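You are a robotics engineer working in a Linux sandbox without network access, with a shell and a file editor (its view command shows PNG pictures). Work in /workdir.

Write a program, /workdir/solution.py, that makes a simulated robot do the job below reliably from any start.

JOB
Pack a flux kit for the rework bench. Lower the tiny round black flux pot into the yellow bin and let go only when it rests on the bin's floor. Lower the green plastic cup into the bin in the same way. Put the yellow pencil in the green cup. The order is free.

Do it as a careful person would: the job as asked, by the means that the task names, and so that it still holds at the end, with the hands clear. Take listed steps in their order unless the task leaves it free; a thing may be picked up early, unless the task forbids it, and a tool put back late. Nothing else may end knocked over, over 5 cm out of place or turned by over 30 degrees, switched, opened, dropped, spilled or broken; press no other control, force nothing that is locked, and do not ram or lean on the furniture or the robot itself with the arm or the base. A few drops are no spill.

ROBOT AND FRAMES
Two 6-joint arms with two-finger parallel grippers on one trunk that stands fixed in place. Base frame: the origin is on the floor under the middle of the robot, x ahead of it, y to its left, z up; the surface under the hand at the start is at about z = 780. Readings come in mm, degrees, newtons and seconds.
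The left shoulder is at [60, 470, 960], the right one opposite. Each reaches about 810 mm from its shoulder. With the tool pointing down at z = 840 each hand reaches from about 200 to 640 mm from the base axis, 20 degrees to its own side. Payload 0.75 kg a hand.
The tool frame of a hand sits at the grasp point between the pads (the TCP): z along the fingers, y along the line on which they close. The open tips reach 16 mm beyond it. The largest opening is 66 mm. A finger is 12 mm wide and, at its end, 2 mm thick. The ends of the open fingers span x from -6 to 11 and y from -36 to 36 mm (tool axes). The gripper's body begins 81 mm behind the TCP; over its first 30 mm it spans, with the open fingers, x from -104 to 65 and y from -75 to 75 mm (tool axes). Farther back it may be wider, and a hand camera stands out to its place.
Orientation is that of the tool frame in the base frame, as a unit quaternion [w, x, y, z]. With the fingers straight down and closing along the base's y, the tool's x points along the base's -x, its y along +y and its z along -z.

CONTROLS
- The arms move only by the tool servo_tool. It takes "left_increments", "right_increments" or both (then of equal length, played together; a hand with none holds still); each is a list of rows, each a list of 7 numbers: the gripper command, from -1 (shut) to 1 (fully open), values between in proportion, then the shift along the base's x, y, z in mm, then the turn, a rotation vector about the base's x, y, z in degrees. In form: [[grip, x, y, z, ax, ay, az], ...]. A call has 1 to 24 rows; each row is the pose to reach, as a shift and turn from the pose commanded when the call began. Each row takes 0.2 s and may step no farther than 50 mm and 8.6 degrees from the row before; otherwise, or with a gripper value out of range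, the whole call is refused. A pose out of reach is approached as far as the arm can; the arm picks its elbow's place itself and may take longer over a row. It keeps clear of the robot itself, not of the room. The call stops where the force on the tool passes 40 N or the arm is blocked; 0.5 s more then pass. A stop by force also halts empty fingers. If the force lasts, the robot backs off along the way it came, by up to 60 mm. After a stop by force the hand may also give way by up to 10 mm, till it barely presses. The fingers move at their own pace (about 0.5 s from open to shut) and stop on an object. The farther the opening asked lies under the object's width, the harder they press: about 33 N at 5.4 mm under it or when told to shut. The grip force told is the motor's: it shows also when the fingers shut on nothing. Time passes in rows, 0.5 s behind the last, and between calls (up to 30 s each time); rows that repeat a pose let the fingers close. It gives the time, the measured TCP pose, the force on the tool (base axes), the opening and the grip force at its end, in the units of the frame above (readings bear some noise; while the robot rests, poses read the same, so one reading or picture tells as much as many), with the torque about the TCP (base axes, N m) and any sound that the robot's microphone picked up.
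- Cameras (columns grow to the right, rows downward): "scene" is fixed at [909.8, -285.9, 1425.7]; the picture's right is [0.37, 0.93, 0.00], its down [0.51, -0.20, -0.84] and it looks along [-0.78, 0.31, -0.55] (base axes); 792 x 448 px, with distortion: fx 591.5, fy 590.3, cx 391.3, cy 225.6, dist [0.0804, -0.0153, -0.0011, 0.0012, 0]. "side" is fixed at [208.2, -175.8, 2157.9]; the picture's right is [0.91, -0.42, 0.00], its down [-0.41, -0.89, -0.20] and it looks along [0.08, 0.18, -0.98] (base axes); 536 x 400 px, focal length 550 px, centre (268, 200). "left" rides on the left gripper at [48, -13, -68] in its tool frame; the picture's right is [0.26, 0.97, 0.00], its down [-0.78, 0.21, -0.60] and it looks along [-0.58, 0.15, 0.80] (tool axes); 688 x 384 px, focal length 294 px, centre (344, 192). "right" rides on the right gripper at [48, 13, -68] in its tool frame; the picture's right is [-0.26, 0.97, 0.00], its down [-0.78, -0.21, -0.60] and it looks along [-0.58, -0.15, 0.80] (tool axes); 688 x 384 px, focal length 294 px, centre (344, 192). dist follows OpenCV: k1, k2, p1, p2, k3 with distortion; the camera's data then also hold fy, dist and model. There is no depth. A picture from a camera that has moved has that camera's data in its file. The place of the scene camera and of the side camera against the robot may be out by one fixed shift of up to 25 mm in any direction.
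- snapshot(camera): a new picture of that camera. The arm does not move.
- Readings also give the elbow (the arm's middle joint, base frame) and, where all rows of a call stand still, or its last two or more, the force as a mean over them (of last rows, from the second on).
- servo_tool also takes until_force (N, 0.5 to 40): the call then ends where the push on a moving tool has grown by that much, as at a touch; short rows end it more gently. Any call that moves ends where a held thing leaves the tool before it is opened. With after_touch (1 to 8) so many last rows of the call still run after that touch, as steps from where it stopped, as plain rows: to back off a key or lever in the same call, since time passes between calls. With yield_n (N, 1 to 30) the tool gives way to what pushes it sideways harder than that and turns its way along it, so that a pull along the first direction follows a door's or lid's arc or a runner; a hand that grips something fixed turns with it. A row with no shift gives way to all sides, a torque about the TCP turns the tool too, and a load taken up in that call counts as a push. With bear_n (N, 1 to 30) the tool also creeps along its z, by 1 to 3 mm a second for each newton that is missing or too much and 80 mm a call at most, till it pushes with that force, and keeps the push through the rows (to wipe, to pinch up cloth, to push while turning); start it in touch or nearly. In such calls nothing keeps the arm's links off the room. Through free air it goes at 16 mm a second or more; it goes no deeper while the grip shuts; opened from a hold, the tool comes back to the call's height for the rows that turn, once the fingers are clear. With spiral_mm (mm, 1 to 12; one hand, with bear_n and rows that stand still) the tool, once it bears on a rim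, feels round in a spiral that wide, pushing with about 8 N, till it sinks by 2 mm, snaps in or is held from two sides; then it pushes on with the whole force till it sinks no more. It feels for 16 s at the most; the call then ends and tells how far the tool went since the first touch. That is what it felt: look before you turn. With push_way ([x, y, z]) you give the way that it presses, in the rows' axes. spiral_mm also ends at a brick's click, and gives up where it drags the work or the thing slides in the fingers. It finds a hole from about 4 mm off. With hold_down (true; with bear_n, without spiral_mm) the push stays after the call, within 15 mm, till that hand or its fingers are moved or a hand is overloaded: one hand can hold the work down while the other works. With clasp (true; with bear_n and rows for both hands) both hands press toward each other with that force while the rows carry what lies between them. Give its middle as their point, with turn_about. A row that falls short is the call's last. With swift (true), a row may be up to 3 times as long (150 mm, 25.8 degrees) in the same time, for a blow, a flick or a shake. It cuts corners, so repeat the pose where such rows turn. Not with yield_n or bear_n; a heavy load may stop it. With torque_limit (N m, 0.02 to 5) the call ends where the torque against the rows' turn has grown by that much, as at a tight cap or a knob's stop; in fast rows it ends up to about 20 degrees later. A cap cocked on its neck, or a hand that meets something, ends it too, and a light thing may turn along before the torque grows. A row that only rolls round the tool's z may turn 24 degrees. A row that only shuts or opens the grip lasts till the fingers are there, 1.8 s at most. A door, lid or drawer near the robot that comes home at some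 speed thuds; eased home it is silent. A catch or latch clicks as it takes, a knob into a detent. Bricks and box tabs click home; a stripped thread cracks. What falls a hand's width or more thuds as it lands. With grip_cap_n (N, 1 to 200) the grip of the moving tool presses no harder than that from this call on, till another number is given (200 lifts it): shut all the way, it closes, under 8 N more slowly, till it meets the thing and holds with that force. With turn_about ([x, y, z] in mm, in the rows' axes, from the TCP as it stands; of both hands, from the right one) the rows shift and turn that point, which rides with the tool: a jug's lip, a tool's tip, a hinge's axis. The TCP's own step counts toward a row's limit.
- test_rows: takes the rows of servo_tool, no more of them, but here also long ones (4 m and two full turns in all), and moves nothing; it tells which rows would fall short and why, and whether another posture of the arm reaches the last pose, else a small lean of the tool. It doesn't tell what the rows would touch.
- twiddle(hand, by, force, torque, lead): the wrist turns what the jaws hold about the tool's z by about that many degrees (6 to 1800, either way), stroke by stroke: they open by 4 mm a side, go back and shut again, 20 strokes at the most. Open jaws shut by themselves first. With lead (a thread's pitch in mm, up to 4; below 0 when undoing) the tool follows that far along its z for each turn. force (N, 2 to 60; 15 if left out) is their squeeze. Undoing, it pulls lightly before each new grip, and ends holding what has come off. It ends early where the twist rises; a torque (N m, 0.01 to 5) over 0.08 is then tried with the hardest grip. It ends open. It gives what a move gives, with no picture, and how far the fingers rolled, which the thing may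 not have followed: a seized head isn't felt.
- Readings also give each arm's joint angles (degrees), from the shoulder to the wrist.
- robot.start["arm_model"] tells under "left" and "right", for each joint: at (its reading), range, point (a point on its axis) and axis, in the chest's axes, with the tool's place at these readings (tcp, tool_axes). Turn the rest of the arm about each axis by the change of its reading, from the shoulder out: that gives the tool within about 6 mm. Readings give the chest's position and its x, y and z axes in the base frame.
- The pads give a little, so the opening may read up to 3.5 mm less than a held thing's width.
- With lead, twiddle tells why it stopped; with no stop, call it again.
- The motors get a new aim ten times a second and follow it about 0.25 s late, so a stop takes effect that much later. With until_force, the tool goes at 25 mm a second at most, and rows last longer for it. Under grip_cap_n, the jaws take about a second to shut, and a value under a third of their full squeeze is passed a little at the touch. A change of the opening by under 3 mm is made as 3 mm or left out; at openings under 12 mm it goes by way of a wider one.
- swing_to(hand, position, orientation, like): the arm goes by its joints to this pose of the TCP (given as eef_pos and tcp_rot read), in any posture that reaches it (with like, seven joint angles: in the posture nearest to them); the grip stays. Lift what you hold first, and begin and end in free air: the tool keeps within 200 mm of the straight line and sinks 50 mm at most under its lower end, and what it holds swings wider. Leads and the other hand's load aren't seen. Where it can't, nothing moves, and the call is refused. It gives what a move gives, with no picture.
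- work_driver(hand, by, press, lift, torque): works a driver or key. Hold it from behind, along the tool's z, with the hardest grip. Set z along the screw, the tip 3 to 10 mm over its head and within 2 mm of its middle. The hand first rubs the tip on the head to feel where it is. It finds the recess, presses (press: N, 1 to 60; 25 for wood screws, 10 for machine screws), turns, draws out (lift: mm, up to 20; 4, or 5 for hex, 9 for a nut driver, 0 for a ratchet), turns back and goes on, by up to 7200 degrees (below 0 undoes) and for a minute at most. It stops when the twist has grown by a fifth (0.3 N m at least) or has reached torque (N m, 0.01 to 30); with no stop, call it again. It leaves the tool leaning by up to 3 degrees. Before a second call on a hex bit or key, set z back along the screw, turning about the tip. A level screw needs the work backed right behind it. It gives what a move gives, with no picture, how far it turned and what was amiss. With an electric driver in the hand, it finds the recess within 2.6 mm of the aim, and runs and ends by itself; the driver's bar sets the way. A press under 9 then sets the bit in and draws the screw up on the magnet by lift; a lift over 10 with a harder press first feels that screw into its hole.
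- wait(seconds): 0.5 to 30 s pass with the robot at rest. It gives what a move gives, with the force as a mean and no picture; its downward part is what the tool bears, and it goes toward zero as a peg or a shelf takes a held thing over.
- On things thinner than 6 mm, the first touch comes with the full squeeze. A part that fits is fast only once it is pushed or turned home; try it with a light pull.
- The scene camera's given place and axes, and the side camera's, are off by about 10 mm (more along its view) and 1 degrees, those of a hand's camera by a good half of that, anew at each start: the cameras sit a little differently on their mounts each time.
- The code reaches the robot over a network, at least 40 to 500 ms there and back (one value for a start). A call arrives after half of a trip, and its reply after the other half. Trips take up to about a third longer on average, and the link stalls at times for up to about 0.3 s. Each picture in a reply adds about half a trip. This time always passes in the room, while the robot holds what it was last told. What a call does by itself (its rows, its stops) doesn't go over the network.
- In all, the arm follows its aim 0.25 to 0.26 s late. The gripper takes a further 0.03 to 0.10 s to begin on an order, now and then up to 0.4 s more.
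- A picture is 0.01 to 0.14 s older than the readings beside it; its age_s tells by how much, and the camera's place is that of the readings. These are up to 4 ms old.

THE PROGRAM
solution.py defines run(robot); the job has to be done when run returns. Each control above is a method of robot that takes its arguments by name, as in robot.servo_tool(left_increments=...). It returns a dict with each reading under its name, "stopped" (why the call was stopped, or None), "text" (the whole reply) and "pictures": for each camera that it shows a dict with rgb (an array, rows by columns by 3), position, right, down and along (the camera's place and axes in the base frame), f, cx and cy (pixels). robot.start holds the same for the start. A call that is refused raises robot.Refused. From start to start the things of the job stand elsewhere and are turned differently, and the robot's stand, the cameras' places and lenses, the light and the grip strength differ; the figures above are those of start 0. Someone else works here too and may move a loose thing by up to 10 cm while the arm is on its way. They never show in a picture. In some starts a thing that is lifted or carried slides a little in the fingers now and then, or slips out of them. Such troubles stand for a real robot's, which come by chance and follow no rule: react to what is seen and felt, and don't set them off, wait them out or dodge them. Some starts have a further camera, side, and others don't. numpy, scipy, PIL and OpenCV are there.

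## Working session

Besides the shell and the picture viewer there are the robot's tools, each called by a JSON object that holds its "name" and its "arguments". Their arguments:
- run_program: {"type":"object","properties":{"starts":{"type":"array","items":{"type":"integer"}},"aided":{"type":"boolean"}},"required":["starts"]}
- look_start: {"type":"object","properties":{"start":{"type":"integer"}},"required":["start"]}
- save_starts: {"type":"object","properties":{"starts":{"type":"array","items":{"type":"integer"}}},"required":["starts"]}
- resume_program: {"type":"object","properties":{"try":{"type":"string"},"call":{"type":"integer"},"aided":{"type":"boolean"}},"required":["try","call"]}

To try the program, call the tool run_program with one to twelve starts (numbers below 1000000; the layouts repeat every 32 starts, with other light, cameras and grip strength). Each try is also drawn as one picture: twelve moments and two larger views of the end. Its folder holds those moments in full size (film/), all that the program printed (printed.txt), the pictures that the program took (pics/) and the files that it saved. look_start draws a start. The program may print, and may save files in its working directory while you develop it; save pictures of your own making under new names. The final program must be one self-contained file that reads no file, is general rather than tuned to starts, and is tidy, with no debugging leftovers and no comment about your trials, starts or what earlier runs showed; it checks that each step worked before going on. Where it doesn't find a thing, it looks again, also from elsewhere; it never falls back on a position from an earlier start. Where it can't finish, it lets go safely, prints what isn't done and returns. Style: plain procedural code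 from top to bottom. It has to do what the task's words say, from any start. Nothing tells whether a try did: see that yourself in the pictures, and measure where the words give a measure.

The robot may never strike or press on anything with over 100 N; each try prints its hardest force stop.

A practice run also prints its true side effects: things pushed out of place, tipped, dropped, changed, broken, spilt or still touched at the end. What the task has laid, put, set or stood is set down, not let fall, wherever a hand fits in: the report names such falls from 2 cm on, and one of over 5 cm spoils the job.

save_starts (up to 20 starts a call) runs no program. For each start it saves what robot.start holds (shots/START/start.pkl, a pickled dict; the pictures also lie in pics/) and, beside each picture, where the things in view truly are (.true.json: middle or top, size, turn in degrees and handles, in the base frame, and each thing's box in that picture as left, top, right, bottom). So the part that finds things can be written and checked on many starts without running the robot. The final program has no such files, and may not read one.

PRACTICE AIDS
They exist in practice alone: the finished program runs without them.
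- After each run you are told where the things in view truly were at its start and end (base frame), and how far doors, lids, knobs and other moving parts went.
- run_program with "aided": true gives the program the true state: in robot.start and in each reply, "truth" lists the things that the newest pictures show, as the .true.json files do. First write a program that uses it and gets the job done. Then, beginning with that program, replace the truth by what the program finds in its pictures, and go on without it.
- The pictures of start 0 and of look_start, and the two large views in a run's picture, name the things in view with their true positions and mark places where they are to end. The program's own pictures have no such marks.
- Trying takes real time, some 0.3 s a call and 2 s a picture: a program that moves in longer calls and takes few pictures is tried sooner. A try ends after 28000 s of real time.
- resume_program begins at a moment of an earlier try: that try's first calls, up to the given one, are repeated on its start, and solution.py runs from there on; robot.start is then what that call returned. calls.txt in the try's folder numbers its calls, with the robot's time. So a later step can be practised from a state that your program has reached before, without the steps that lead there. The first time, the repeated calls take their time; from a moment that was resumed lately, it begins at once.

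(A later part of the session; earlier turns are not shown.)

{"name": "run_program", "arguments": {"starts": [17,35,38,5,33,36,18,9], "aided": true}}

```text
start 17: the program ran to its end; ended at 1021 s after 706 calls; force stops 1, the hardest at 40 N; side effects: none; picture: runs/016_start17/film.png
truly, at the start (base frame, mm): flux pot middle [457.0, -254.0, 789.0], turned 146.0 degrees; parts bin middle [329.0, -33.0, 843.0], turned -51.0 degrees; plastic cup middle [391.0, 160.0, 833.0], turned -60.0 degrees; pencil middle [263.0, 311.0, 784.0], turned 149.0 degrees; glue box middle [320.0, -368.0, 789.0], turned -90.0 degrees; build list middle [560.0, 43.0, 780.0], its own corners [[518.0, 155.0, 780.0], [489.0, -53.0, 780.0], [603.0, -69.0, 780.0], [632.0, 139.0, 780.0]], 100% lying open
truly, at the end (base frame, mm): flux pot middle [457.0, -254.0, 789.0], turned 146.0 degrees; parts bin middle [329.0, -33.0, 843.0], turned -51.0 degrees; plastic cup middle [391.0, 160.0, 833.0], turned -60.0 degrees; pencil middle [485.0, 445.0, 784.0], turned 125.0 degrees; glue box middle [320.0, -368.0, 789.0], turned -90.0 degrees; test jig erase button middle [584.0, 391.0, 821.0], slid to -0.0 (shut 0.0, open 2.0); test jig middle [615.0, 435.0, 809.0], turned -90.0 degrees; case back middle [530.0, -470.0, 785.0], turned -90.0 degrees; smudged case back middle [530.0, -518.0, 785.0], turned -90.0 degrees; circuit board middle [535.0, -405.0, 790.0], turned -55.0 degrees; open watch head middle [535.0, -405.0, 789.0], turned -90.0 degrees; circuit board middle [540.0, -350.0, 790.0], turned -90.0 degrees; open watch head middle [540.0, -350.0, 789.0], turned -90.0 degrees; test jig clamp middle [667.0, 465.0, 837.0], turned to -0.0 degrees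 (shut 0.0, open 100.0)
truly, parts that move: test jig erase button slides from 0 (shut) to 2 (open) mm: -0 at the start, -0 to -0 on the way, -0 at the end; test jig power switch slides from 0 (shut) to 12 (open) mm: 0 at the start, 0 to 0 on the way, 0 at the end; top gift box lid turns from 0 (shut) to 150 (open) degrees: -0 at the start, -0 to -0 on the way, -0 at the end; middle gift box lid turns from 0 (shut) to 150 (open) degrees: -0 at the start, -0 to -0 on the way, -0 at the end; bottom gift box lid turns from 0 (shut) to 150 (open) degrees: -0 at the start, -0 to -0 on the way, -0 at the end; second part of the stud strap turns from -40 (shut) to 40 (open) degrees: -0.1 at the start, -0.1 to -0.1 on the way, -0.1 at the end; test jig test button slides from 0 (shut) to 2 (open) mm: -0 at the start, -0 to -0 on the way, -0 at the end; test jig flash button slides from 0 (shut) to 2 (open) mm: -0 at the start, -0 to -0 on the way, -0 at the end
 0, [780.0, 787.0]) 
3 cap 7 pitch 40 LOST [337. 356.] (0.9, 0.0, ([317.0, 353.0, 784.0], 60, [779.0, 789.0])) (0.9, ([317.0, 353.0, 784.0], 60, [779.0, 789.0])) ([317.0, 353.0, 784.0], 60, [779.0, 789.0]) ([317.0, 353.0, 784.0], 60, [779.0, 789.0])
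4 cap 200 pitch 40 LOST [321. 347.] (0.0, 20.4, ([316.0, 351.0, 784.0], 120, [779.0, 789.0])) (0.0, ([316.0, 351.0, 784.0], 120, [779.0, 789.0])) ([316.0, 351.0, 784.0], 120, [779.0, 789.0]) ([316.0, 351.0, 784.0], 120, [779.0, 789.0])
5 cap 7 pitch 40 OK [320. 346.] (6.6, 11.2, ([317.0, 352.0, 944.0], 117, [938.0, 951.0])) (6.6, ([320.0, 349.0, 938.0], 117, [930.0, 945.0])) ([319.0, 350.0, 784.0], 60, [779.0, 789.0]) 
6 cap 200 pitch 40 LOST [322. 345.] (0.0, 20.5, ([320.0, 352.0, 784.0], 180, [780.0, 787.0])) (0.0, ([320.0, 352.0, 784.0], 180, [780.0, 787.0])) ([320.0, 352.0, 784.0], 180, [780.0, 787.0]) ([320.0, 352.0, 784.0], 180, [780.0, 787.0])
7 cap 7 pitch 40 OK [322. 346.] (6.1, 22.0, ([316.0, 352.0, 949.0], 179, [946.0, 953.0])) (6.0, ([321.0, 350.0, 953.0], 149, [948.0, 958.0])) ([317.0, 351.0, 784.0], 120, [779.0, 789.0]) 
8 cap 200 pitch 40 OK [319. 345.] (6.0, 26.3, ([315.0, 350.0, 950.0], 124, [944.0, 955.0])) (6.0, ([320.0, 346.0, 951.0], 124, [946.0, 956.0])) ([315.0, 350.0, 784.0], 120, [779.0, 789.0]) 
9 cap 7 pitch 0 LOST [318. 343.] (6.0, 8.1, ([311.0, 350.0, 943.0], 89, [939.0, 948.0])) (6.0, ([312.0, 348.0, 939.0], 91, [934.0, 945.0])) ([300.0, 331.0, 784.0], 120, [779.0, 789.0]) ([300.0, 331.0, 784.0], 120, [779.0, 789.0])
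10 cap 200 pitch 0 OK [303. 325.] (6.1, 25.8, ([297.0, 333.0, 947.0], 116, [941.0, 954.0])) (5.5, ([301.0, 327.0, 942.0], 93, [936.0, 948.0])) ([299.0, 329.0, 784.0], 60, [779.0, 789.0]) 
11 cap 7 pitch 0 OK [301. 323.] (6.8, 8.9, ([296.0, 330.0, 948.0], 62, [942.0, 954.0])) (6.8, ([299.0, 325.0, 943.0], 62, [936.0, 950.0])) ([300.0, 327.0, 784.0], 60, [779.0, 789.0]) 
12 cap 200 pitch 0 OK [303. 321.] (6.1, 26.5, ([299.0, 329.0, 947.0], 69, [940.0, 953.0])) (6.1, ([303.0, 325.0, 946.0], 69, [939.0, 953.0])) ([299.0, 325.0, 784.0], 60, [779.0, 789.0]) 
13 cap 7 pitch 0 OK [302. 319.] (6.5, 17.3, ([297.0, 327.0, 946.0], 62, [940.0, 952.0])) (6.5, ([297.0, 320.0, 945.0], 63, [938.0, 952.0])) ([298.0, 325.0, 784.0], 60, [779.0, 789.0]) 
14 cap 200 pitch 0 LOST [301. 319.] (6.1, 26.0, ([297.0, 324.0, 948.0], 57, [942.0, 954.0])) (0.0, ([485.0, 445.0, 784.0], 0, [780.0, 787.0])) ([485.0, 445.0, 784.0], 0, [780.0, 787.0]) ([485.0, 445.0, 784.0], 0, [780.0, 787.0])
not found

start 35: the program crashed; ended at 543 s after 420 calls; force stops 0; side effects: none; picture: runs/016_start35/film.png
truly, at the start (base frame, mm): flux pot middle [320.0, -306.0, 789.0], turned 156.0 degrees; parts bin middle [415.0, -122.0, 843.0], turned 159.0 degrees; plastic cup middle [438.0, 100.0, 833.0], turned 49.0 degrees; pencil middle [303.0, 350.0, 784.0], turned 57.0 degrees
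truly, at the end (base frame, mm): flux pot middle [320.0, -306.0, 789.0], turned 156.0 degrees; parts bin middle [415.0, -122.0, 843.0], turned 159.0 degrees; plastic cup middle [438.0, 100.0, 833.0], turned 49.0 degrees; pencil middle [279.0, 398.0, 784.0], turned 88.0 degrees; test jig power switch middle [595.0, 391.0, 827.0], slid to 0.0 (shut 0.0, open 12.0); glue box middle [370.0, -418.0, 789.0], turned -90.0 degrees; test jig test button middle [634.0, 385.0, 821.0], slid to -0.0 (shut 0.0, open 2.0); test jig flash button middle [634.0, 429.0, 821.0], slid to -0.0 (shut 0.0, open 2.0); test jig erase button middle [634.0, 341.0, 821.0], slid to -0.0 (shut 0.0, open 2.0); test jig middle [665.0, 385.0, 809.0], turned -90.0 degrees; charger middle [615.0, 615.0, 797.0], turned -90.0 degrees
truly, parts that move: test jig power switch slides from 0 (shut) to 12 (open) mm: 0 at the start, 0 to 0 on the way, 0 at the end; top gift box lid turns from 0 (shut) to 150 (open) degrees: -0 at the start, -0 to -0 on the way, -0 at the end; middle gift box lid turns from 0 (shut) to 150 (open) degrees: -0 at the start, -0 to -0 on the way, -0 at the end; bottom gift box lid turns from 0 (shut) to 150 (open) degrees: -0 at the start, -0 to -0 on the way, -0 at the end; test jig test button slides from 0 (shut) to 2 (open) mm: -0 at the start, -0 to -0 on the way, -0 at the end; test jig erase button slides from 0 (shut) to 2 (open) mm: -0 at the start, -0 to -0 on the way, -0 at the end; test jig flash button slides from 0 (shut) to 2 (open) mm: -0 at the start, -0 to -0 on the way, -0 at the end; test jig clamp turns from 0 (shut) to 100 (open) degrees: -0 at the start, -0 to -0 on the way, -0 at the end
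0 cap 7 pitch 50 OK [298. 348.] (6.5, 14.9, ([301.0, 351.0, 949.0], 1, [945.0, 953.0])) (6.5, ([309.0, 347.0, 955.0], 1, [952.0, 959.0])) ([303.0, 350.0, 784.0], 0, [780.0, 787.0]) 
1 cap 200 pitch 50 OK [298. 349.] (5.9, 23.5, ([305.0, 350.0, 950.0], 1, [946.0, 953.0])) (5.9, ([310.0, 347.0, 952.0], 0, [948.0, 955.0])) ([301.0, 348.0, 784.0], 0, [780.0, 787.0]) 
2 cap 7 pitch 50 OK [296. 346.] (6.5, 4.9, ([303.0, 349.0, 947.0], 18, [943.0, 952.0])) (6.5, ([311.0, 345.0, 953.0], 19, [948.0, 958.0])) ([301.0, 347.0, 784.0], 0, [780.0, 787.0]) 
3 cap 200 pitch 50 OK [296. 345.] (6.2, 23.6, ([299.0, 348.0, 950.0], 2, [946.0, 954.0])) (6.2, ([306.0, 349.0, 951.0], 1, [947.0, 955.0])) ([302.0, 349.0, 784.0], 0, [780.0, 787.0]) 
4 cap 7 pitch 50 LOST [297. 347.] (0.0, 16.0, ([286.0, 400.0, 784.0], 60, [779.0, 789.0])) (0.0, ([286.0, 400.0, 784.0], 60, [779.0, 789.0])) ([286.0, 400.0, 784.0], 60, [779.0, 789.0]) ([286.0, 400.0, 784.0], 60, [779.0, 789.0])
5 cap 200 pitch 40 OK [282. 397.] (6.2, 24.1, ([285.0, 400.0, 952.0], 62, [947.0, 957.0])) (6.2, ([287.0, 396.0, 956.0], 61, [951.0, 962.0])) ([282.0, 398.0, 784.0], 0, [780.0, 787.0]) 
solution.py:1342: RuntimeWarning: invalid value encountered in arccos
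  print(k,'cap',cap,'pitch',round(np.degrees(np.arccos(-plan[1][2,2]))),'OK' if ok else 'LOST' if held else 'missed',p0.round(),a,b,c,_truth() if not ok else '')
Traceback (most recent call last):
  File "solution.py", line 1342, in run
    print(k,'cap',cap,'pitch',round(np.degrees(np.arccos(-plan[1][2,2]))),'OK' if ok else 'LOST' if held else 'missed',p0.round(),a,b,c,_truth() if not ok else '')
                              ~~~~~^^^^^^^^^^^^^^^^^^^^^^^^^^^^^^^^^^^^^^
ValueError: cannot convert float NaN to integer

start 38: the program ran to its end; ended at 1273 s after 952 calls; force stops 0; side effects: none; picture: runs/016_start38/film.png
truly, at the start (base frame, mm): flux pot middle [313.0, -256.0, 789.0], turned -45.0 degrees; parts bin middle [304.0, -102.0, 843.0], turned -1.0 degrees; plastic cup middle [292.0, 91.0, 833.0], turned 44.0 degrees; pencil middle [250.0, 331.0, 784.0], turned 112.0 degrees; test jig power switch middle [545.0, 341.0, 827.0], slid to 0.0 (shut 0.0, open 12.0); test jig erase button middle [584.0, 291.0, 821.0], slid to -0.0 (shut 0.0, open 2.0); build list middle [560.0, -57.0, 780.0], its own corners [[518.0, 55.0, 780.0], [489.0, -153.0, 780.0], [603.0, -169.0, 780.0], [632.0, 39.0, 780.0]], 100% lying open; test jig test button middle [584.0, 335.0, 821.0], slid to -0.0 (shut 0.0, open 2.0)
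truly, at the end (base frame, mm): flux pot middle [313.0, -256.0, 789.0], turned -45.0 degrees; parts bin middle [304.0, -102.0, 843.0], turned -1.0 degrees; plastic cup middle [292.0, 91.0, 833.0], turned 44.0 degrees; pencil middle [265.0, 318.0, 784.0], turned 113.0 degrees; glue box middle [320.0, -468.0, 789.0], turned -90.0 degrees; test jig middle [615.0, 335.0, 809.0], turned -90.0 degrees; circuit board middle [535.0, -505.0, 790.0], turned -55.0 degrees; open watch head middle [535.0, -505.0, 789.0], turned -90.0 degrees; circuit board middle [540.0, -450.0, 790.0], turned -90.0 degrees; charger middle [565.0, 565.0, 797.0], turned -90.0 degrees; open watch head middle [540.0, -450.0, 789.0], turned -90.0 degrees; test jig clamp middle [667.0, 365.0, 837.0], turned to -0.0 degrees (shut 0.0, open 100.0); case back middle [530.0, -570.0, 785.0], turned -90.0 degrees; smudged case back middle [530.0, -618.0, 785.0], turned -90.0 degrees
truly, parts that move: test jig power switch slides from 0 (shut) to 12 (open) mm: 0 at the start, 0 to 0 on the way, 0 at the end; test jig erase button slides from 0 (shut) to 2 (open) mm: -0 at the start, -0 to -0 on the way, -0 at the end; test jig test button slides from 0 (shut) to 2 (open) mm: -0 at the start, -0 to -0 on the way, -0 at the end; charger power switch slides from 0 (shut) to 12 (open) mm: 0 at the start, 0 to 0 on the way, 0 at the end; test jig flash button slides from 0 (shut) to 2 (open) mm: -0 at the start, -0 to -0 on the way, -0 at the end; top gift box lid turns from 0 (shut) to 150 (open) degrees: -0 at the start, -0 to -0 on the way, -0 at the end; middle gift box lid turns from 0 (shut) to 150 (open) degrees: -0 at the start, -0 to -0 on the way, -0 at the end; bottom gift box lid turns from 0 (shut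) to 150 (open) degrees: -0 at the start, -0 to -0 on the way, -0 at the end
256.0, 326.0, 944.0], 27, [938.0, 950.0])) ([255.0, 327.0, 784.0], 0, [780.0, 787.0]) 
5 cap 7 pitch 15 OK [254. 328.] (6.8, 5.7, ([255.0, 330.0, 949.0], 2, [944.0, 953.0])) (6.2, ([259.0, 328.0, 945.0], 29, [939.0, 951.0])) ([256.0, 330.0, 784.0], 0, [780.0, 787.0]) 
6 cap 200 pitch 15 OK [255. 331.] (5.5, 26.2, ([254.0, 332.0, 947.0], 34, [941.0, 954.0])) (5.5, ([258.0, 329.0, 946.0], 35, [939.0, 953.0])) ([257.0, 330.0, 784.0], 60, [779.0, 789.0]) 
7 cap 7 pitch 15 OK [256. 331.] (6.6, 12.7, ([255.0, 331.0, 949.0], 60, [943.0, 955.0])) (6.6, ([259.0, 328.0, 947.0], 61, [941.0, 954.0])) ([257.0, 328.0, 784.0], 60, [779.0, 789.0]) 
8 cap 200 pitch 15 OK [256. 329.] (6.2, 26.1, ([254.0, 330.0, 950.0], 52, [944.0, 957.0])) (6.2, ([257.0, 327.0, 949.0], 52, [943.0, 956.0])) ([255.0, 327.0, 784.0], 0, [780.0, 787.0]) 
9 cap 7 pitch 15 OK [253. 329.] (6.6, 11.7, ([253.0, 329.0, 949.0], 2, [945.0, 954.0])) (6.6, ([257.0, 327.0, 948.0], 3, [943.0, 953.0])) ([255.0, 325.0, 784.0], 0, [780.0, 787.0]) 
10 cap 200 pitch 15 OK [254. 327.] (5.5, 25.5, ([253.0, 327.0, 949.0], 32, [943.0, 955.0])) (5.5, ([256.0, 324.0, 946.0], 32, [940.0, 952.0])) ([258.0, 325.0, 784.0], 60, [779.0, 789.0]) 
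11 cap 7 pitch 15 OK [257. 326.] (5.9, 8.4, ([255.0, 327.0, 947.0], 31, [941.0, 953.0])) (5.9, ([260.0, 325.0, 944.0], 32, [938.0, 951.0])) ([259.0, 324.0, 784.0], 60, [779.0, 789.0]) 
12 cap 200 pitch 15 OK [258. 325.] (6.2, 26.0, ([257.0, 325.0, 949.0], 56, [943.0, 955.0])) (6.2, ([260.0, 323.0, 947.0], 57, [940.0, 953.0])) ([261.0, 323.0, 784.0], 60, [779.0, 789.0]) 
13 cap 7 pitch 15 OK [260. 325.] (6.6, 14.1, ([258.0, 324.0, 949.0], 57, [942.0, 956.0])) (6.6, ([263.0, 322.0, 948.0], 58, [940.0, 956.0])) ([261.0, 322.0, 784.0], 60, [779.0, 789.0]) 
14 cap 200 pitch 15 OK [260. 324.] (5.5, 26.0, ([258.0, 325.0, 946.0], 27, [941.0, 952.0])) (5.5, ([262.0, 322.0, 944.0], 28, [937.0, 950.0])) ([263.0, 323.0, 784.0], 60, [779.0, 789.0]) 
15 cap 7 pitch 0 OK [262. 324.] (6.6, 9.0, ([261.0, 324.0, 950.0], 56, [944.0, 956.0])) (6.6, ([265.0, 317.0, 950.0], 57, [943.0, 956.0])) ([264.0, 319.0, 784.0], 60, [779.0, 789.0]) 
16 cap 200 pitch 0 OK [263. 321.] (6.2, 26.1, ([262.0, 321.0, 950.0], 56, [944.0, 956.0])) (6.2, ([264.0, 317.0, 948.0], 56, [943.0, 954.0])) ([264.0, 318.0, 784.0], 60, [779.0, 789.0]) 
17 cap 7 pitch 0 OK [263. 320.] (6.6, 11.0, ([260.0, 319.0, 949.0], 61, [943.0, 954.0])) (6.6, ([263.0, 313.0, 947.0], 61, [941.0, 953.0])) ([265.0, 318.0, 784.0], 60, [779.0, 789.0])

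start 5: the program ran to its end; ended at 1163 s after 992 calls; force stops 0; side effects: none; picture: runs/016_start5/film.png
truly, at the start (base frame, mm): flux pot middle [456.0, -379.0, 789.0], turned -22.0 degrees; parts bin middle [355.0, -133.0, 843.0], turned -173.0 degrees; plastic cup middle [350.0, 90.0, 833.0], turned -20.0 degrees; pencil middle [256.0, 325.0, 784.0], turned 137.0 degrees; glue box middle [320.0, -418.0, 789.0], turned -90.0 degrees; build list middle [560.0, -7.0, 780.0], its own corners [[518.0, 105.0, 780.0], [489.0, -103.0, 780.0], [603.0, -119.0, 780.0], [632.0, 89.0, 780.0]], 100% lying open; antistatic brush middle [569.0, -325.0, 786.0], turned 0.0 degrees; top gift box lid middle [732.0, -195.0, 945.0], turned to -0.0 degrees (shut 0.0, open 150.0); circuit board middle [540.0, -400.0, 790.0], turned -90.0 degrees; open watch head middle [540.0, -400.0, 789.0], turned -90.0 degrees
truly, at the end (base frame, mm): flux pot middle [456.0, -379.0, 789.0], turned -22.0 degrees; parts bin middle [355.0, -133.0, 843.0], turned -173.0 degrees; plastic cup middle [350.0, 90.0, 833.0], turned -20.0 degrees; pencil middle [260.0, 320.0, 784.0], turned 139.0 degrees; test jig power switch middle [545.0, 391.0, 827.0], slid to 0.0 (shut 0.0, open 12.0); test jig erase button middle [584.0, 341.0, 821.0], slid to -0.0 (shut 0.0, open 2.0); test jig test button middle [584.0, 385.0, 821.0], slid to -0.0 (shut 0.0, open 2.0); glue box middle [320.0, -418.0, 789.0], turned -90.0 degrees; test jig flash button middle [584.0, 429.0, 821.0], slid to -0.0 (shut 0.0, open 2.0); test jig middle [615.0, 385.0, 809.0], turned -90.0 degrees; test jig clamp middle [667.0, 415.0, 837.0], turned to -0.0 degrees (shut 0.0, open 100.0); circuit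 board middle [535.0, -455.0, 790.0], turned -55.0 degrees; open watch head middle [535.0, -455.0, 789.0], turned -90.0 degrees; case back middle [530.0, -520.0, 785.0], turned -90.0 degrees; circuit board middle [540.0, -400.0, 790.0], turned -90.0 degrees; open watch head middle [540.0, -400.0, 789.0], turned -90.0 degrees
truly, parts that move: top gift box lid turns from 0 (shut) to 150 (open) degrees: -0 at the start, -0 to -0 on the way, -0 at the end; test jig power switch slides from 0 (shut) to 12 (open) mm: 0 at the start, 0 to 0 on the way, 0 at the end; test jig flash button slides from 0 (shut) to 2 (open) mm: -0 at the start, -0 to -0 on the way, -0 at the end; test jig test button slides from 0 (shut) to 2 (open) mm: -0 at the start, -0 to -0 on the way, -0 at the end; middle gift box lid turns from 0 (shut) to 150 (open) degrees: -0 at the start, -0 to -0 on the way, -0 at the end; bottom gift box lid turns from 0 (shut) to 150 (open) degrees: -0 at the start, -0 to -0 on the way, -0 at the end; first part of the holed strap turns from -40 (shut) to 40 (open) degrees: 0.3 at the start, 0.3 to 0.3 on the way, 0.3 at the end; test jig erase button slides from 0 (shut) to 2 (open) mm: -0 at the start, -0 to -0 on the way, -0 at the end
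320.0, 944.0], 88, [938.0, 950.0])) ([260.0, 320.0, 784.0], 60, [779.0, 789.0]) 
5 cap 200 pitch 40 OK [263. 314.] (6.1, 33.1, ([261.0, 322.0, 948.0], 54, [942.0, 954.0])) (6.1, ([264.0, 321.0, 944.0], 53, [937.0, 951.0])) ([259.0, 322.0, 784.0], 60, [779.0, 789.0]) 
6 cap 7 pitch 40 OK [262. 317.] (6.5, 13.3, ([260.0, 322.0, 947.0], 59, [941.0, 953.0])) (6.5, ([264.0, 321.0, 942.0], 58, [935.0, 949.0])) ([258.0, 323.0, 784.0], 60, [779.0, 789.0]) 
7 cap 200 pitch 40 OK [260. 317.] (5.9, 32.6, ([260.0, 323.0, 949.0], 48, [944.0, 954.0])) (5.7, ([264.0, 321.0, 943.0], 44, [937.0, 949.0])) ([257.0, 320.0, 784.0], 60, [779.0, 789.0]) 
8 cap 7 pitch 40 OK [259. 314.] (6.3, 17.4, ([258.0, 322.0, 948.0], 64, [942.0, 953.0])) (6.3, ([263.0, 320.0, 944.0], 64, [937.0, 951.0])) ([258.0, 318.0, 784.0], 60, [779.0, 789.0]) 
9 cap 200 pitch 40 OK [261. 313.] (6.1, 33.4, ([259.0, 319.0, 947.0], 58, [942.0, 953.0])) (6.1, ([261.0, 317.0, 943.0], 58, [936.0, 950.0])) ([257.0, 316.0, 784.0], 60, [779.0, 789.0]) 
10 cap 7 pitch 40 OK [260. 311.] (6.3, 25.9, ([258.0, 317.0, 948.0], 61, [942.0, 954.0])) (6.1, ([262.0, 315.0, 943.0], 88, [937.0, 949.0])) ([258.0, 319.0, 784.0], 60, [779.0, 789.0]) 
11 cap 200 pitch 40 OK [261. 314.] (6.1, 33.1, ([260.0, 319.0, 948.0], 56, [942.0, 953.0])) (6.1, ([263.0, 318.0, 941.0], 55, [934.0, 947.0])) ([258.0, 318.0, 784.0], 60, [779.0, 789.0]) 
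12 cap 7 pitch 40 OK [261. 312.] (6.3, 24.9, ([259.0, 318.0, 947.0], 55, [941.0, 954.0])) (6.3, ([262.0, 317.0, 941.0], 55, [934.0, 948.0])) ([258.0, 318.0, 784.0], 60, [779.0, 789.0]) 
13 cap 200 pitch 40 OK [260. 313.] (5.9, 32.8, ([261.0, 320.0, 947.0], 45, [941.0, 952.0])) (5.9, ([264.0, 317.0, 942.0], 45, [935.0, 948.0])) ([258.0, 317.0, 784.0], 60, [779.0, 789.0]) 
14 cap 7 pitch 40 OK [261. 311.] (6.9, 3.8, ([259.0, 319.0, 946.0], 54, [940.0, 952.0])) (6.9, ([261.0, 318.0, 942.0], 53, [935.0, 949.0])) ([255.0, 319.0, 784.0], 60, [779.0, 789.0]) 
15 cap 200 pitch 40 OK [257. 313.] (6.1, 32.7, ([255.0, 320.0, 948.0], 59, [942.0, 954.0])) (5.5, ([258.0, 318.0, 943.0], 30, [936.0, 951.0])) ([257.0, 320.0, 784.0], 0, [780.0, 787.0]) 
16 cap 7 pitch 40 OK [260. 314.] (6.3, 24.1, ([258.0, 321.0, 947.0], 2, [943.0, 952.0])) (6.3, ([260.0, 319.0, 942.0], 3, [936.0, 947.0])) ([258.0, 322.0, 784.0], 0, [780.0, 787.0]) 
17 cap 200 pitch 40 OK [260. 317.] (6.1, 33.2, ([260.0, 321.0, 948.0], 1, [944.0, 952.0])) (6.1, ([263.0, 316.0, 941.0], 2, [936.0, 946.0])) ([260.0, 320.0, 784.0], 0, [780.0, 787.0])

start 33: the program ran to its end; ended at 1481 s after 1026 calls; force stops 0; side effects: none; picture: runs/016_start33/film.png
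truly, at the start (base frame, mm): flux pot middle [505.0, -410.0, 789.0], turned 106.0 degrees; parts bin middle [372.0, -121.0, 843.0], turned -140.0 degrees; plastic cup middle [389.0, 97.0, 833.0], turned 180.0 degrees; pencil middle [355.0, 288.0, 784.0], turned -123.0 degrees
truly, at the end (base frame, mm): flux pot middle [505.0, -410.0, 789.0], turned 106.0 degrees; parts bin middle [372.0, -121.0, 843.0], turned -140.0 degrees; plastic cup middle [389.0, 97.0, 833.0], turned 180.0 degrees; pencil middle [354.0, 278.0, 784.0], turned -123.0 degrees; test jig middle [665.0, 385.0, 809.0], turned -90.0 degrees; glue box middle [370.0, -418.0, 789.0], turned -90.0 degrees; test jig clamp middle [717.0, 415.0, 837.0], turned to -0.0 degrees (shut 0.0, open 100.0); charger middle [615.0, 615.0, 797.0], turned -90.0 degrees; wristwatch middle [721.0, 98.0, 802.0], turned -90.0 degrees; build list middle [610.0, -7.0, 780.0], its own corners [[568.0, 105.0, 780.0], [539.0, -103.0, 780.0], [653.0, -119.0, 780.0], [682.0, 89.0, 780.0]], 100% lying open
truly, parts that move: top gift box lid turns from 0 (shut) to 150 (open) degrees: -0 at the start, -0 to -0 on the way, -0 at the end; test jig power switch slides from 0 (shut) to 12 (open) mm: 0 at the start, 0 to 0 on the way, 0 at the end; middle gift box lid turns from 0 (shut) to 150 (open) degrees: -0 at the start, -0 to -0 on the way, -0 at the end; bottom gift box lid turns from 0 (shut) to 150 (open) degrees: -0 at the start, -0 to -0 on the way, -0 at the end; test jig erase button slides from 0 (shut) to 2 (open) mm: -0 at the start, -0 to -0 on the way, -0 at the end; test jig test button slides from 0 (shut) to 2 (open) mm: -0 at the start, -0 to -0 on the way, -0 at the end; test jig flash button slides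 from 0 (shut) to 2 (open) mm: -0 at the start, -0 to -0 on the way, -0 at the end; test jig clamp turns from 0 (shut) to 100 (open) degrees: -0 at the start, -0 to -0 on the way, -0 at the end
, [942.0, 950.0])) (7.0, ([362.0, 282.0, 948.0], 1, [944.0, 952.0])) ([353.0, 285.0, 784.0], 0, [780.0, 787.0]) 
5 cap 200 pitch 50 OK [358. 285.] (6.1, 24.7, ([353.0, 286.0, 947.0], 1, [943.0, 950.0])) (6.1, ([358.0, 281.0, 946.0], 0, [942.0, 949.0])) ([355.0, 286.0, 784.0], 0, [780.0, 787.0]) 
6 cap 7 pitch 50 OK [361. 287.] (6.7, 11.4, ([358.0, 286.0, 947.0], 2, [943.0, 951.0])) (6.7, ([362.0, 280.0, 947.0], 1, [943.0, 951.0])) ([354.0, 285.0, 784.0], 0, [780.0, 787.0]) 
7 cap 200 pitch 50 OK [359. 286.] (6.1, 25.5, ([354.0, 285.0, 946.0], 2, [942.0, 950.0])) (6.1, ([361.0, 281.0, 943.0], 2, [939.0, 947.0])) ([352.0, 284.0, 784.0], 0, [780.0, 787.0]) 
8 cap 7 pitch 50 OK [358. 285.] (6.4, 20.1, ([354.0, 285.0, 946.0], 1, [943.0, 950.0])) (6.4, ([359.0, 280.0, 947.0], 1, [943.0, 950.0])) ([352.0, 284.0, 784.0], 0, [780.0, 787.0]) 
9 cap 200 pitch 50 OK [358. 285.] (6.1, 24.7, ([353.0, 284.0, 945.0], 3, [941.0, 949.0])) (6.1, ([358.0, 279.0, 947.0], 2, [943.0, 951.0])) ([352.0, 283.0, 784.0], 0, [780.0, 787.0]) 
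10 cap 7 pitch 50 OK [357. 283.] (7.0, 4.8, ([353.0, 283.0, 946.0], 1, [942.0, 950.0])) (7.0, ([358.0, 278.0, 945.0], 1, [940.0, 949.0])) ([354.0, 283.0, 784.0], 0, [780.0, 787.0]) 
11 cap 200 pitch 50 OK [359. 283.] (6.1, 25.6, ([354.0, 283.0, 946.0], 1, [943.0, 950.0])) (6.1, ([360.0, 277.0, 943.0], 2, [939.0, 947.0])) ([355.0, 282.0, 784.0], 0, [780.0, 787.0]) 
12 cap 7 pitch 50 OK [361. 283.] (6.4, 14.8, ([358.0, 282.0, 946.0], 2, [942.0, 949.0])) (6.4, ([363.0, 278.0, 946.0], 1, [942.0, 950.0])) ([356.0, 280.0, 784.0], 0, [780.0, 787.0]) 
13 cap 200 pitch 50 OK [362. 281.] (6.1, 24.9, ([358.0, 280.0, 946.0], 3, [942.0, 950.0])) (6.1, ([363.0, 275.0, 948.0], 3, [944.0, 952.0])) ([357.0, 280.0, 784.0], 0, [780.0, 787.0]) 
14 cap 7 pitch 50 OK [363. 280.] (6.4, 14.7, ([360.0, 278.0, 946.0], 1, [942.0, 950.0])) (6.4, ([365.0, 274.0, 945.0], 1, [940.0, 949.0])) ([354.0, 278.0, 784.0], 0, [780.0, 787.0]) 
15 cap 200 pitch 50 OK [360. 278.] (6.1, 24.8, ([356.0, 277.0, 946.0], 3, [942.0, 950.0])) (6.1, ([362.0, 273.0, 946.0], 2, [942.0, 950.0])) ([355.0, 278.0, 784.0], 0, [780.0, 787.0]) 
16 cap 7 pitch 50 OK [360. 278.] (6.4, 16.2, ([356.0, 277.0, 947.0], 2, [943.0, 951.0])) (6.4, ([361.0, 273.0, 946.0], 2, [942.0, 951.0])) ([353.0, 277.0, 784.0], 0, [780.0, 787.0]) 
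17 cap 200 pitch 50 OK [359. 277.] (6.1, 25.2, ([355.0, 277.0, 946.0], 0, [942.0, 950.0])) (6.1, ([361.0, 272.0, 946.0], 1, [943.0, 950.0])) ([354.0, 278.0, 784.0], 0, [780.0, 787.0])

start 36: the program ran to its end; ended at 1297 s after 979 calls; force stops 0; side effects: none; picture: runs/016_start36/film.png
truly, at the start (base frame, mm): flux pot middle [361.0, -214.0, 789.0], turned 133.0 degrees; parts bin middle [447.0, -23.0, 843.0], turned -88.0 degrees; plastic cup middle [404.0, 150.0, 833.0], turned -63.0 degrees; pencil middle [369.0, 305.0, 784.0], turned -54.0 degrees; glue box middle [420.0, -368.0, 789.0], turned -90.0 degrees
truly, at the end (base frame, mm): flux pot middle [361.0, -214.0, 789.0], turned 133.0 degrees; parts bin middle [447.0, -23.0, 843.0], turned -88.0 degrees; plastic cup middle [404.0, 150.0, 833.0], turned -63.0 degrees; pencil middle [428.0, 250.0, 784.0], turned -42.0 degrees; glue box middle [420.0, -368.0, 789.0], turned -90.0 degrees; test jig middle [715.0, 435.0, 809.0], turned -90.0 degrees; build list middle [660.0, 43.0, 780.0], its own corners [[618.0, 155.0, 780.0], [589.0, -53.0, 780.0], [703.0, -69.0, 780.0], [732.0, 139.0, 780.0]], 100% lying open; wristwatch middle [771.0, 148.0, 802.0], turned -90.0 degrees; first part of the stud strap middle [782.0, 183.0, 796.0], turned to -0.3 degrees (shut -40.0, open 40.0); test jig clamp middle [767.0, 465.0, 837.0], turned to -0.0 degrees (shut 0.0, open 100.0); second part of the stud strap middle [802.0, 194.0, 791.0], turned to -0.1 degrees (shut -40.0, open 40.0)
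truly, parts that move: top gift box lid turns from 0 (shut) to 150 (open) degrees: -0 at the start, -0 to -0 on the way, -0 at the end; middle gift box lid turns from 0 (shut) to 150 (open) degrees: -0 at the start, -0 to -0 on the way, -0 at the end; test jig power switch slides from 0 (shut) to 12 (open) mm: 0 at the start, 0 to 0 on the way, 0 at the end; test jig erase button slides from 0 (shut) to 2 (open) mm: -0 at the start, -0 to -0 on the way, -0 at the end; test jig test button slides from 0 (shut) to 2 (open) mm: -0 at the start, -0 to -0 on the way, -0 at the end; test jig flash button slides from 0 (shut) to 2 (open) mm: -0 at the start, -0 to -0 on the way, -0 at the end; test jig clamp turns from 0 (shut) to 100 (open) degrees: -0 at the start, -0 to -0 on the way, -0 at the end; first part of the stud strap turns from -40 (shut) to 40 (open) degrees: -0.3 at the start, -0.3 to -0.3 on the way, -0.3 at the end
254.0, 938.0], 11, [926.0, 950.0])) ([439.0, 257.0, 784.0], 0, [780.0, 787.0]) 
5 cap 7 pitch 50 OK [440. 258.] (7.0, 4.5, ([438.0, 258.0, 946.0], 1, [941.0, 950.0])) (7.0, ([445.0, 254.0, 941.0], 4, [936.0, 947.0])) ([440.0, 256.0, 784.0], 0, [780.0, 787.0]) 
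6 cap 200 pitch 50 OK [441. 257.] (6.2, 23.1, ([439.0, 257.0, 946.0], 2, [941.0, 950.0])) (5.7, ([445.0, 254.0, 943.0], 29, [936.0, 950.0])) ([439.0, 258.0, 784.0], 0, [780.0, 787.0]) 
7 cap 7 pitch 50 OK [441. 259.] (7.0, 5.3, ([440.0, 256.0, 948.0], 2, [944.0, 952.0])) (7.0, ([444.0, 253.0, 944.0], 2, [939.0, 948.0])) ([439.0, 256.0, 784.0], 0, [780.0, 787.0]) 
8 cap 200 pitch 50 OK [440. 256.] (6.2, 23.7, ([438.0, 255.0, 945.0], 2, [941.0, 949.0])) (5.4, ([444.0, 252.0, 942.0], 32, [936.0, 947.0])) ([440.0, 256.0, 784.0], 60, [779.0, 789.0]) 
9 cap 7 pitch 50 OK [441. 257.] (6.8, 8.9, ([440.0, 257.0, 947.0], 62, [941.0, 953.0])) (6.8, ([444.0, 253.0, 943.0], 62, [937.0, 950.0])) ([439.0, 257.0, 784.0], 60, [779.0, 789.0]) 
10 cap 200 pitch 50 OK [440. 258.] (6.2, 23.9, ([439.0, 257.0, 946.0], 67, [940.0, 952.0])) (6.2, ([443.0, 254.0, 945.0], 67, [938.0, 952.0])) ([440.0, 259.0, 784.0], 120, [779.0, 789.0]) 
11 cap 7 pitch 50 OK [441. 260.] (6.5, 18.9, ([440.0, 260.0, 946.0], 120, [940.0, 951.0])) (6.5, ([443.0, 256.0, 941.0], 120, [934.0, 947.0])) ([435.0, 258.0, 784.0], 120, [779.0, 789.0]) 
12 cap 200 pitch 50 OK [436. 260.] (6.2, 24.0, ([435.0, 256.0, 945.0], 120, [939.0, 951.0])) (5.4, ([441.0, 253.0, 939.0], 94, [934.0, 945.0])) ([434.0, 262.0, 784.0], 120, [779.0, 789.0]) 
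13 cap 7 pitch 50 OK [435. 263.] (6.8, 6.3, ([434.0, 263.0, 947.0], 123, [941.0, 953.0])) (6.8, ([438.0, 258.0, 943.0], 132, [936.0, 949.0])) ([432.0, 259.0, 784.0], 120, [779.0, 789.0]) 
14 cap 200 pitch 50 OK [433. 261.] (5.7, 24.4, ([431.0, 259.0, 946.0], 88, [941.0, 950.0])) (5.7, ([437.0, 255.0, 943.0], 88, [938.0, 948.0])) ([431.0, 256.0, 784.0], 60, [779.0, 789.0]) 
15 cap 7 pitch 45 OK [432. 257.] (6.5, 10.9, ([430.0, 255.0, 947.0], 60, [941.0, 952.0])) (6.2, ([432.0, 250.0, 943.0], 14, [938.0, 948.0])) ([432.0, 256.0, 784.0], 60, [779.0, 789.0]) 
16 cap 200 pitch 45 OK [433. 257.] (6.2, 23.9, ([431.0, 256.0, 943.0], 61, [938.0, 949.0])) (5.7, ([434.0, 252.0, 949.0], 89, [941.0, 956.0])) ([428.0, 252.0, 784.0], 60, [779.0, 789.0]) 
17 cap 7 pitch 45 OK [429. 253.] (6.8, 7.6, ([426.0, 252.0, 946.0], 59, [940.0, 951.0])) (6.2, ([430.0, 244.0, 943.0], 31, [938.0, 949.0])) ([428.0, 250.0, 784.0], 60, [779.0, 789.0])

start 18: the program crashed; ended at 1569 s after 958 calls; force stops 1, the hardest at 40 N; side effects: none; picture: runs/016_start18/film.png
truly, at the start (base frame, mm): flux pot middle [508.0, -249.0, 789.0], turned 160.0 degrees; parts bin middle [439.0, -76.0, 843.0], turned -176.0 degrees; plastic cup middle [399.0, 235.0, 833.0], turned 17.0 degrees; pencil middle [549.0, 168.0, 784.0], turned -121.0 degrees
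truly, at the end (base frame, mm): flux pot middle [508.0, -249.0, 789.0], turned 160.0 degrees; parts bin middle [439.0, -76.0, 843.0], turned -176.0 degrees; plastic cup middle [399.0, 235.0, 833.0], turned 17.0 degrees; pencil middle [566.0, 247.0, 784.0], turned -155.0 degrees; test jig erase button middle [684.0, 341.0, 821.0], slid to -0.0 (shut 0.0, open 2.0); test jig power switch middle [645.0, 391.0, 827.0], slid to 0.0 (shut 0.0, open 12.0); test jig test button middle [684.0, 385.0, 821.0], slid to -0.0 (shut 0.0, open 2.0); test jig middle [715.0, 385.0, 809.0], turned -90.0 degrees; test jig flash button middle [684.0, 429.0, 821.0], slid to -0.0 (shut 0.0, open 2.0); test jig clamp middle [767.0, 415.0, 837.0], turned to -0.0 degrees (shut 0.0, open 100.0); wristwatch middle [771.0, 98.0, 802.0], turned -90.0 degrees; second part of the stud strap middle [802.0, 145.0, 791.0], turned to -0.1 degrees (shut -40.0, open 40.0); build list middle [660.0, -7.0, 780.0], its own corners [[618.0, 105.0, 780.0], [589.0, -103.0, 780.0], [703.0, -119.0, 780.0], [732.0, 89.0, 780.0]], 100% lying open; third part of the stud strap middle [825.0, 145.0, 789.0], turned to 0.1 degrees (shut -40.0, open 40.0); first part of the holed strap middle [794.0, 73.0, 796.0], turned to 0.3 degrees (shut -40.0, open 40.0); last part of the holed strap middle [831.0, 130.0, 790.0], turned to -0.0 degrees (shut -40.0, open 40.0)
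truly, parts that move: top gift box lid turns from 0 (shut) to 150 (open) degrees: -0 at the start, -0 to -0 on the way, -0 at the end; middle gift box lid turns from 0 (shut) to 150 (open) degrees: -0 at the start, -0 to -0 on the way, -0 at the end; test jig power switch slides from 0 (shut) to 12 (open) mm: 0 at the start, 0 to 0 on the way, 0 at the end; test jig test button slides from 0 (shut) to 2 (open) mm: -0 at the start, -0 to -0 on the way, -0 at the end; test jig erase button slides from 0 (shut) to 2 (open) mm: -0 at the start, -0 to -0 on the way, -0 at the end; test jig flash button slides from 0 (shut) to 2 (open) mm: -0 at the start, -0 to -0 on the way, -0 at the end; test jig clamp turns from 0 (shut) to 100 (open) degrees: -0 at the start, -0 to -0 on the way, -0 at the end; second part of the stud strap turns from -40 (shut) to 40 (open) degrees: -0.1 at the start, -0.1 to -0.1 on the way, -0.1 at the end
(5.5, ([568.0, 194.0, 961.0], 82, [956.0, 965.0])) ([573.0, 193.0, 784.0], 60, [779.0, 789.0]) 
8 cap 7 pitch 0 OK [570. 196.] (6.3, 21.6, ([546.0, 207.0, 936.0], 61, [931.0, 941.0])) (6.3, ([540.0, 208.0, 954.0], 61, [949.0, 960.0])) ([565.0, 199.0, 784.0], 0, [780.0, 787.0]) 
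9 cap 200 pitch 0 OK [562. 202.] (6.1, 33.6, ([546.0, 210.0, 958.0], 2, [955.0, 962.0])) (6.1, ([542.0, 208.0, 960.0], 2, [956.0, 964.0])) ([556.0, 206.0, 784.0], 60, [779.0, 789.0]) 
10 cap 7 pitch 40 LOST [552. 208.] (5.0, 4.2, ([556.0, 211.0, 956.0], 62, [951.0, 960.0])) (5.0, ([556.0, 213.0, 934.0], 60, [929.0, 939.0])) ([560.0, 212.0, 784.0], 120, [779.0, 789.0]) ([560.0, 212.0, 784.0], 120, [779.0, 789.0])
11 cap 200 pitch 45 missed [557. 215.] (33.8, 0.2, ([571.0, 229.0, 784.0], 120, [779.0, 789.0])) (33.8, ([571.0, 229.0, 784.0], 120, [779.0, 789.0])) ([571.0, 229.0, 784.0], 120, [779.0, 789.0]) ([571.0, 229.0, 784.0], 120, [779.0, 789.0])
12 cap 7 pitch 0 OK [569. 231.] (6.5, 7.7, ([559.0, 236.0, 960.0], 111, [955.0, 965.0])) (6.5, ([556.0, 235.0, 962.0], 111, [957.0, 967.0])) ([570.0, 234.0, 784.0], 120, [779.0, 789.0]) 
13 cap 200 pitch 0 OK [567. 236.] (6.1, 32.9, ([563.0, 238.0, 960.0], 131, [954.0, 965.0])) (6.1, ([560.0, 236.0, 962.0], 132, [956.0, 968.0])) ([567.0, 239.0, 784.0], 120, [779.0, 789.0]) 
14 cap 7 pitch 0 OK [564. 240.] (6.3, 14.9, ([564.0, 245.0, 961.0], 127, [955.0, 966.0])) (6.1, ([559.0, 243.0, 962.0], 153, [957.0, 967.0])) ([566.0, 242.0, 784.0], 120, [779.0, 789.0]) 
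15 cap 200 pitch 0 OK [563. 243.] (6.1, 32.5, ([566.0, 245.0, 957.0], 123, [951.0, 962.0])) (6.1, ([563.0, 242.0, 960.0], 123, [954.0, 965.0])) ([567.0, 246.0, 784.0], 120, [779.0, 789.0]) 
solution.py:1342: RuntimeWarning: invalid value encountered in arccos
  print(k,'cap',cap,'pitch',round(np.degrees(np.arccos(-plan[1][2,2]))),'OK' if ok else 'LOST' if held else 'missed',p0.round(),a,b,c,_truth() if not ok else '')
Traceback (most recent call last):
  File "solution.py", line 1342, in run
    print(k,'cap',cap,'pitch',round(np.degrees(np.arccos(-plan[1][2,2]))),'OK' if ok else 'LOST' if held else 'missed',p0.round(),a,b,c,_truth() if not ok else '')
                              ~~~~~^^^^^^^^^^^^^^^^^^^^^^^^^^^^^^^^^^^^^^
ValueError: cannot convert float NaN to integer

start 9: the program ran to its end; ended at 1512 s after 985 calls; force stops 0; side effects: none; picture: runs/016_start9/film.png
truly, at the start (base frame, mm): flux pot middle [336.0, -320.0, 789.0], turned -13.0 degrees; parts bin middle [372.0, -111.0, 843.0], turned 19.0 degrees; plastic cup middle [464.0, 248.0, 833.0], turned 65.0 degrees; pencil middle [321.0, 217.0, 784.0], turned -108.0 degrees; test jig power switch middle [595.0, 391.0, 827.0], slid to 0.0 (shut 0.0, open 12.0)
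truly, at the end (base frame, mm): flux pot middle [336.0, -320.0, 789.0], turned -13.0 degrees; parts bin middle [372.0, -111.0, 843.0], turned 19.0 degrees; plastic cup middle [464.0, 248.0, 833.0], turned 65.0 degrees; pencil middle [299.0, 207.0, 784.0], turned -105.0 degrees; glue box middle [370.0, -418.0, 789.0], turned -90.0 degrees; test jig erase button middle [634.0, 341.0, 821.0], slid to -0.0 (shut 0.0, open 2.0); test jig middle [665.0, 385.0, 809.0], turned -90.0 degrees; build list middle [610.0, -7.0, 780.0], its own corners [[568.0, 105.0, 780.0], [539.0, -103.0, 780.0], [653.0, -119.0, 780.0], [682.0, 89.0, 780.0]], 100% lying open
truly, parts that move: test jig power switch slides from 0 (shut) to 12 (open) mm: 0 at the start, 0 to 0 on the way, 0 at the end; top gift box lid turns from 0 (shut) to 150 (open) degrees: -0 at the start, -0 to -0 on the way, -0 at the end; middle gift box lid turns from 0 (shut) to 150 (open) degrees: -0 at the start, -0 to -0 on the way, -0 at the end; bottom gift box lid turns from 0 (shut) to 150 (open) degrees: -0 at the start, -0 to -0 on the way, -0 at the end; test jig test button slides from 0 (shut) to 2 (open) mm: -0 at the start, -0 to -0 on the way, -0 at the end; test jig erase button slides from 0 (shut) to 2 (open) mm: -0 at the start, -0 to -0 on the way, -0 at the end; test jig clamp turns from 0 (shut) to 100 (open) degrees: -0 at the start, -0 to -0 on the way, -0 at the end; test jig flash button slides from 0 (shut) to 2 (open) mm: -0 at the start, -0 to -0 on the way, -0 at the end
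3, [943.0, 950.0])) (6.3, ([322.0, 213.0, 944.0], 4, [941.0, 948.0])) ([316.0, 216.0, 784.0], 0, [780.0, 787.0]) 
5 cap 7 pitch 50 OK [314. 216.] (6.7, 11.3, ([316.0, 216.0, 949.0], 1, [945.0, 952.0])) (6.7, ([322.0, 211.0, 946.0], 2, [943.0, 950.0])) ([313.0, 215.0, 784.0], 0, [780.0, 787.0]) 
6 cap 200 pitch 50 OK [311. 216.] (6.3, 21.4, ([316.0, 215.0, 947.0], 3, [943.0, 951.0])) (6.3, ([323.0, 211.0, 944.0], 4, [940.0, 947.0])) ([314.0, 215.0, 784.0], 0, [780.0, 787.0]) 
7 cap 7 pitch 50 OK [312. 216.] (6.5, 17.6, ([316.0, 215.0, 948.0], 1, [944.0, 951.0])) (6.5, ([323.0, 210.0, 945.0], 2, [941.0, 948.0])) ([314.0, 214.0, 784.0], 0, [780.0, 787.0]) 
8 cap 200 pitch 50 OK [312. 215.] (6.3, 21.4, ([316.0, 214.0, 947.0], 3, [943.0, 951.0])) (6.3, ([323.0, 210.0, 943.0], 4, [940.0, 947.0])) ([313.0, 212.0, 784.0], 0, [780.0, 787.0]) 
9 cap 7 pitch 50 OK [311. 213.] (6.5, 16.6, ([316.0, 212.0, 947.0], 2, [944.0, 951.0])) (6.5, ([323.0, 206.0, 944.0], 3, [940.0, 948.0])) ([314.0, 210.0, 784.0], 0, [780.0, 787.0]) 
10 cap 200 pitch 50 OK [312. 211.] (6.3, 21.4, ([315.0, 210.0, 947.0], 2, [943.0, 951.0])) (6.3, ([321.0, 206.0, 944.0], 2, [941.0, 948.0])) ([310.0, 210.0, 784.0], 0, [780.0, 787.0]) 
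11 cap 7 pitch 50 OK [308. 211.] (6.5, 16.8, ([309.0, 211.0, 946.0], 1, [942.0, 950.0])) (6.5, ([315.0, 207.0, 943.0], 0, [939.0, 947.0])) ([311.0, 209.0, 784.0], 0, [780.0, 787.0]) 
12 cap 200 pitch 50 OK [309. 210.] (6.3, 20.6, ([313.0, 210.0, 946.0], 3, [942.0, 950.0])) (6.3, ([320.0, 206.0, 943.0], 4, [939.0, 946.0])) ([308.0, 209.0, 784.0], 0, [780.0, 787.0]) 
13 cap 7 pitch 50 OK [306. 209.] (6.5, 17.8, ([308.0, 209.0, 946.0], 1, [942.0, 950.0])) (6.5, ([316.0, 204.0, 943.0], 2, [940.0, 947.0])) ([306.0, 209.0, 784.0], 0, [780.0, 787.0]) 
14 cap 200 pitch 50 OK [304. 210.] (6.3, 21.3, ([303.0, 211.0, 947.0], 1, [943.0, 950.0])) (6.3, ([309.0, 205.0, 944.0], 1, [941.0, 948.0])) ([305.0, 209.0, 784.0], 0, [780.0, 787.0]) 
15 cap 7 pitch 50 OK [303. 210.] (6.5, 16.1, ([305.0, 210.0, 947.0], 1, [943.0, 950.0])) (6.5, ([311.0, 205.0, 943.0], 1, [940.0, 947.0])) ([304.0, 209.0, 784.0], 0, [780.0, 787.0]) 
16 cap 200 pitch 50 OK [302. 209.] (6.3, 21.2, ([304.0, 210.0, 948.0], 2, [943.0, 952.0])) (6.3, ([310.0, 204.0, 945.0], 2, [941.0, 949.0])) ([300.0, 209.0, 784.0], 0, [780.0, 787.0]) 
17 cap 7 pitch 50 OK [298. 209.] (6.5, 15.5, ([303.0, 208.0, 946.0], 1, [943.0, 950.0])) (6.5, ([310.0, 203.0, 944.0], 1, [940.0, 947.0])) ([299.0, 207.0, 784.0], 0, [780.0, 787.0])
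```

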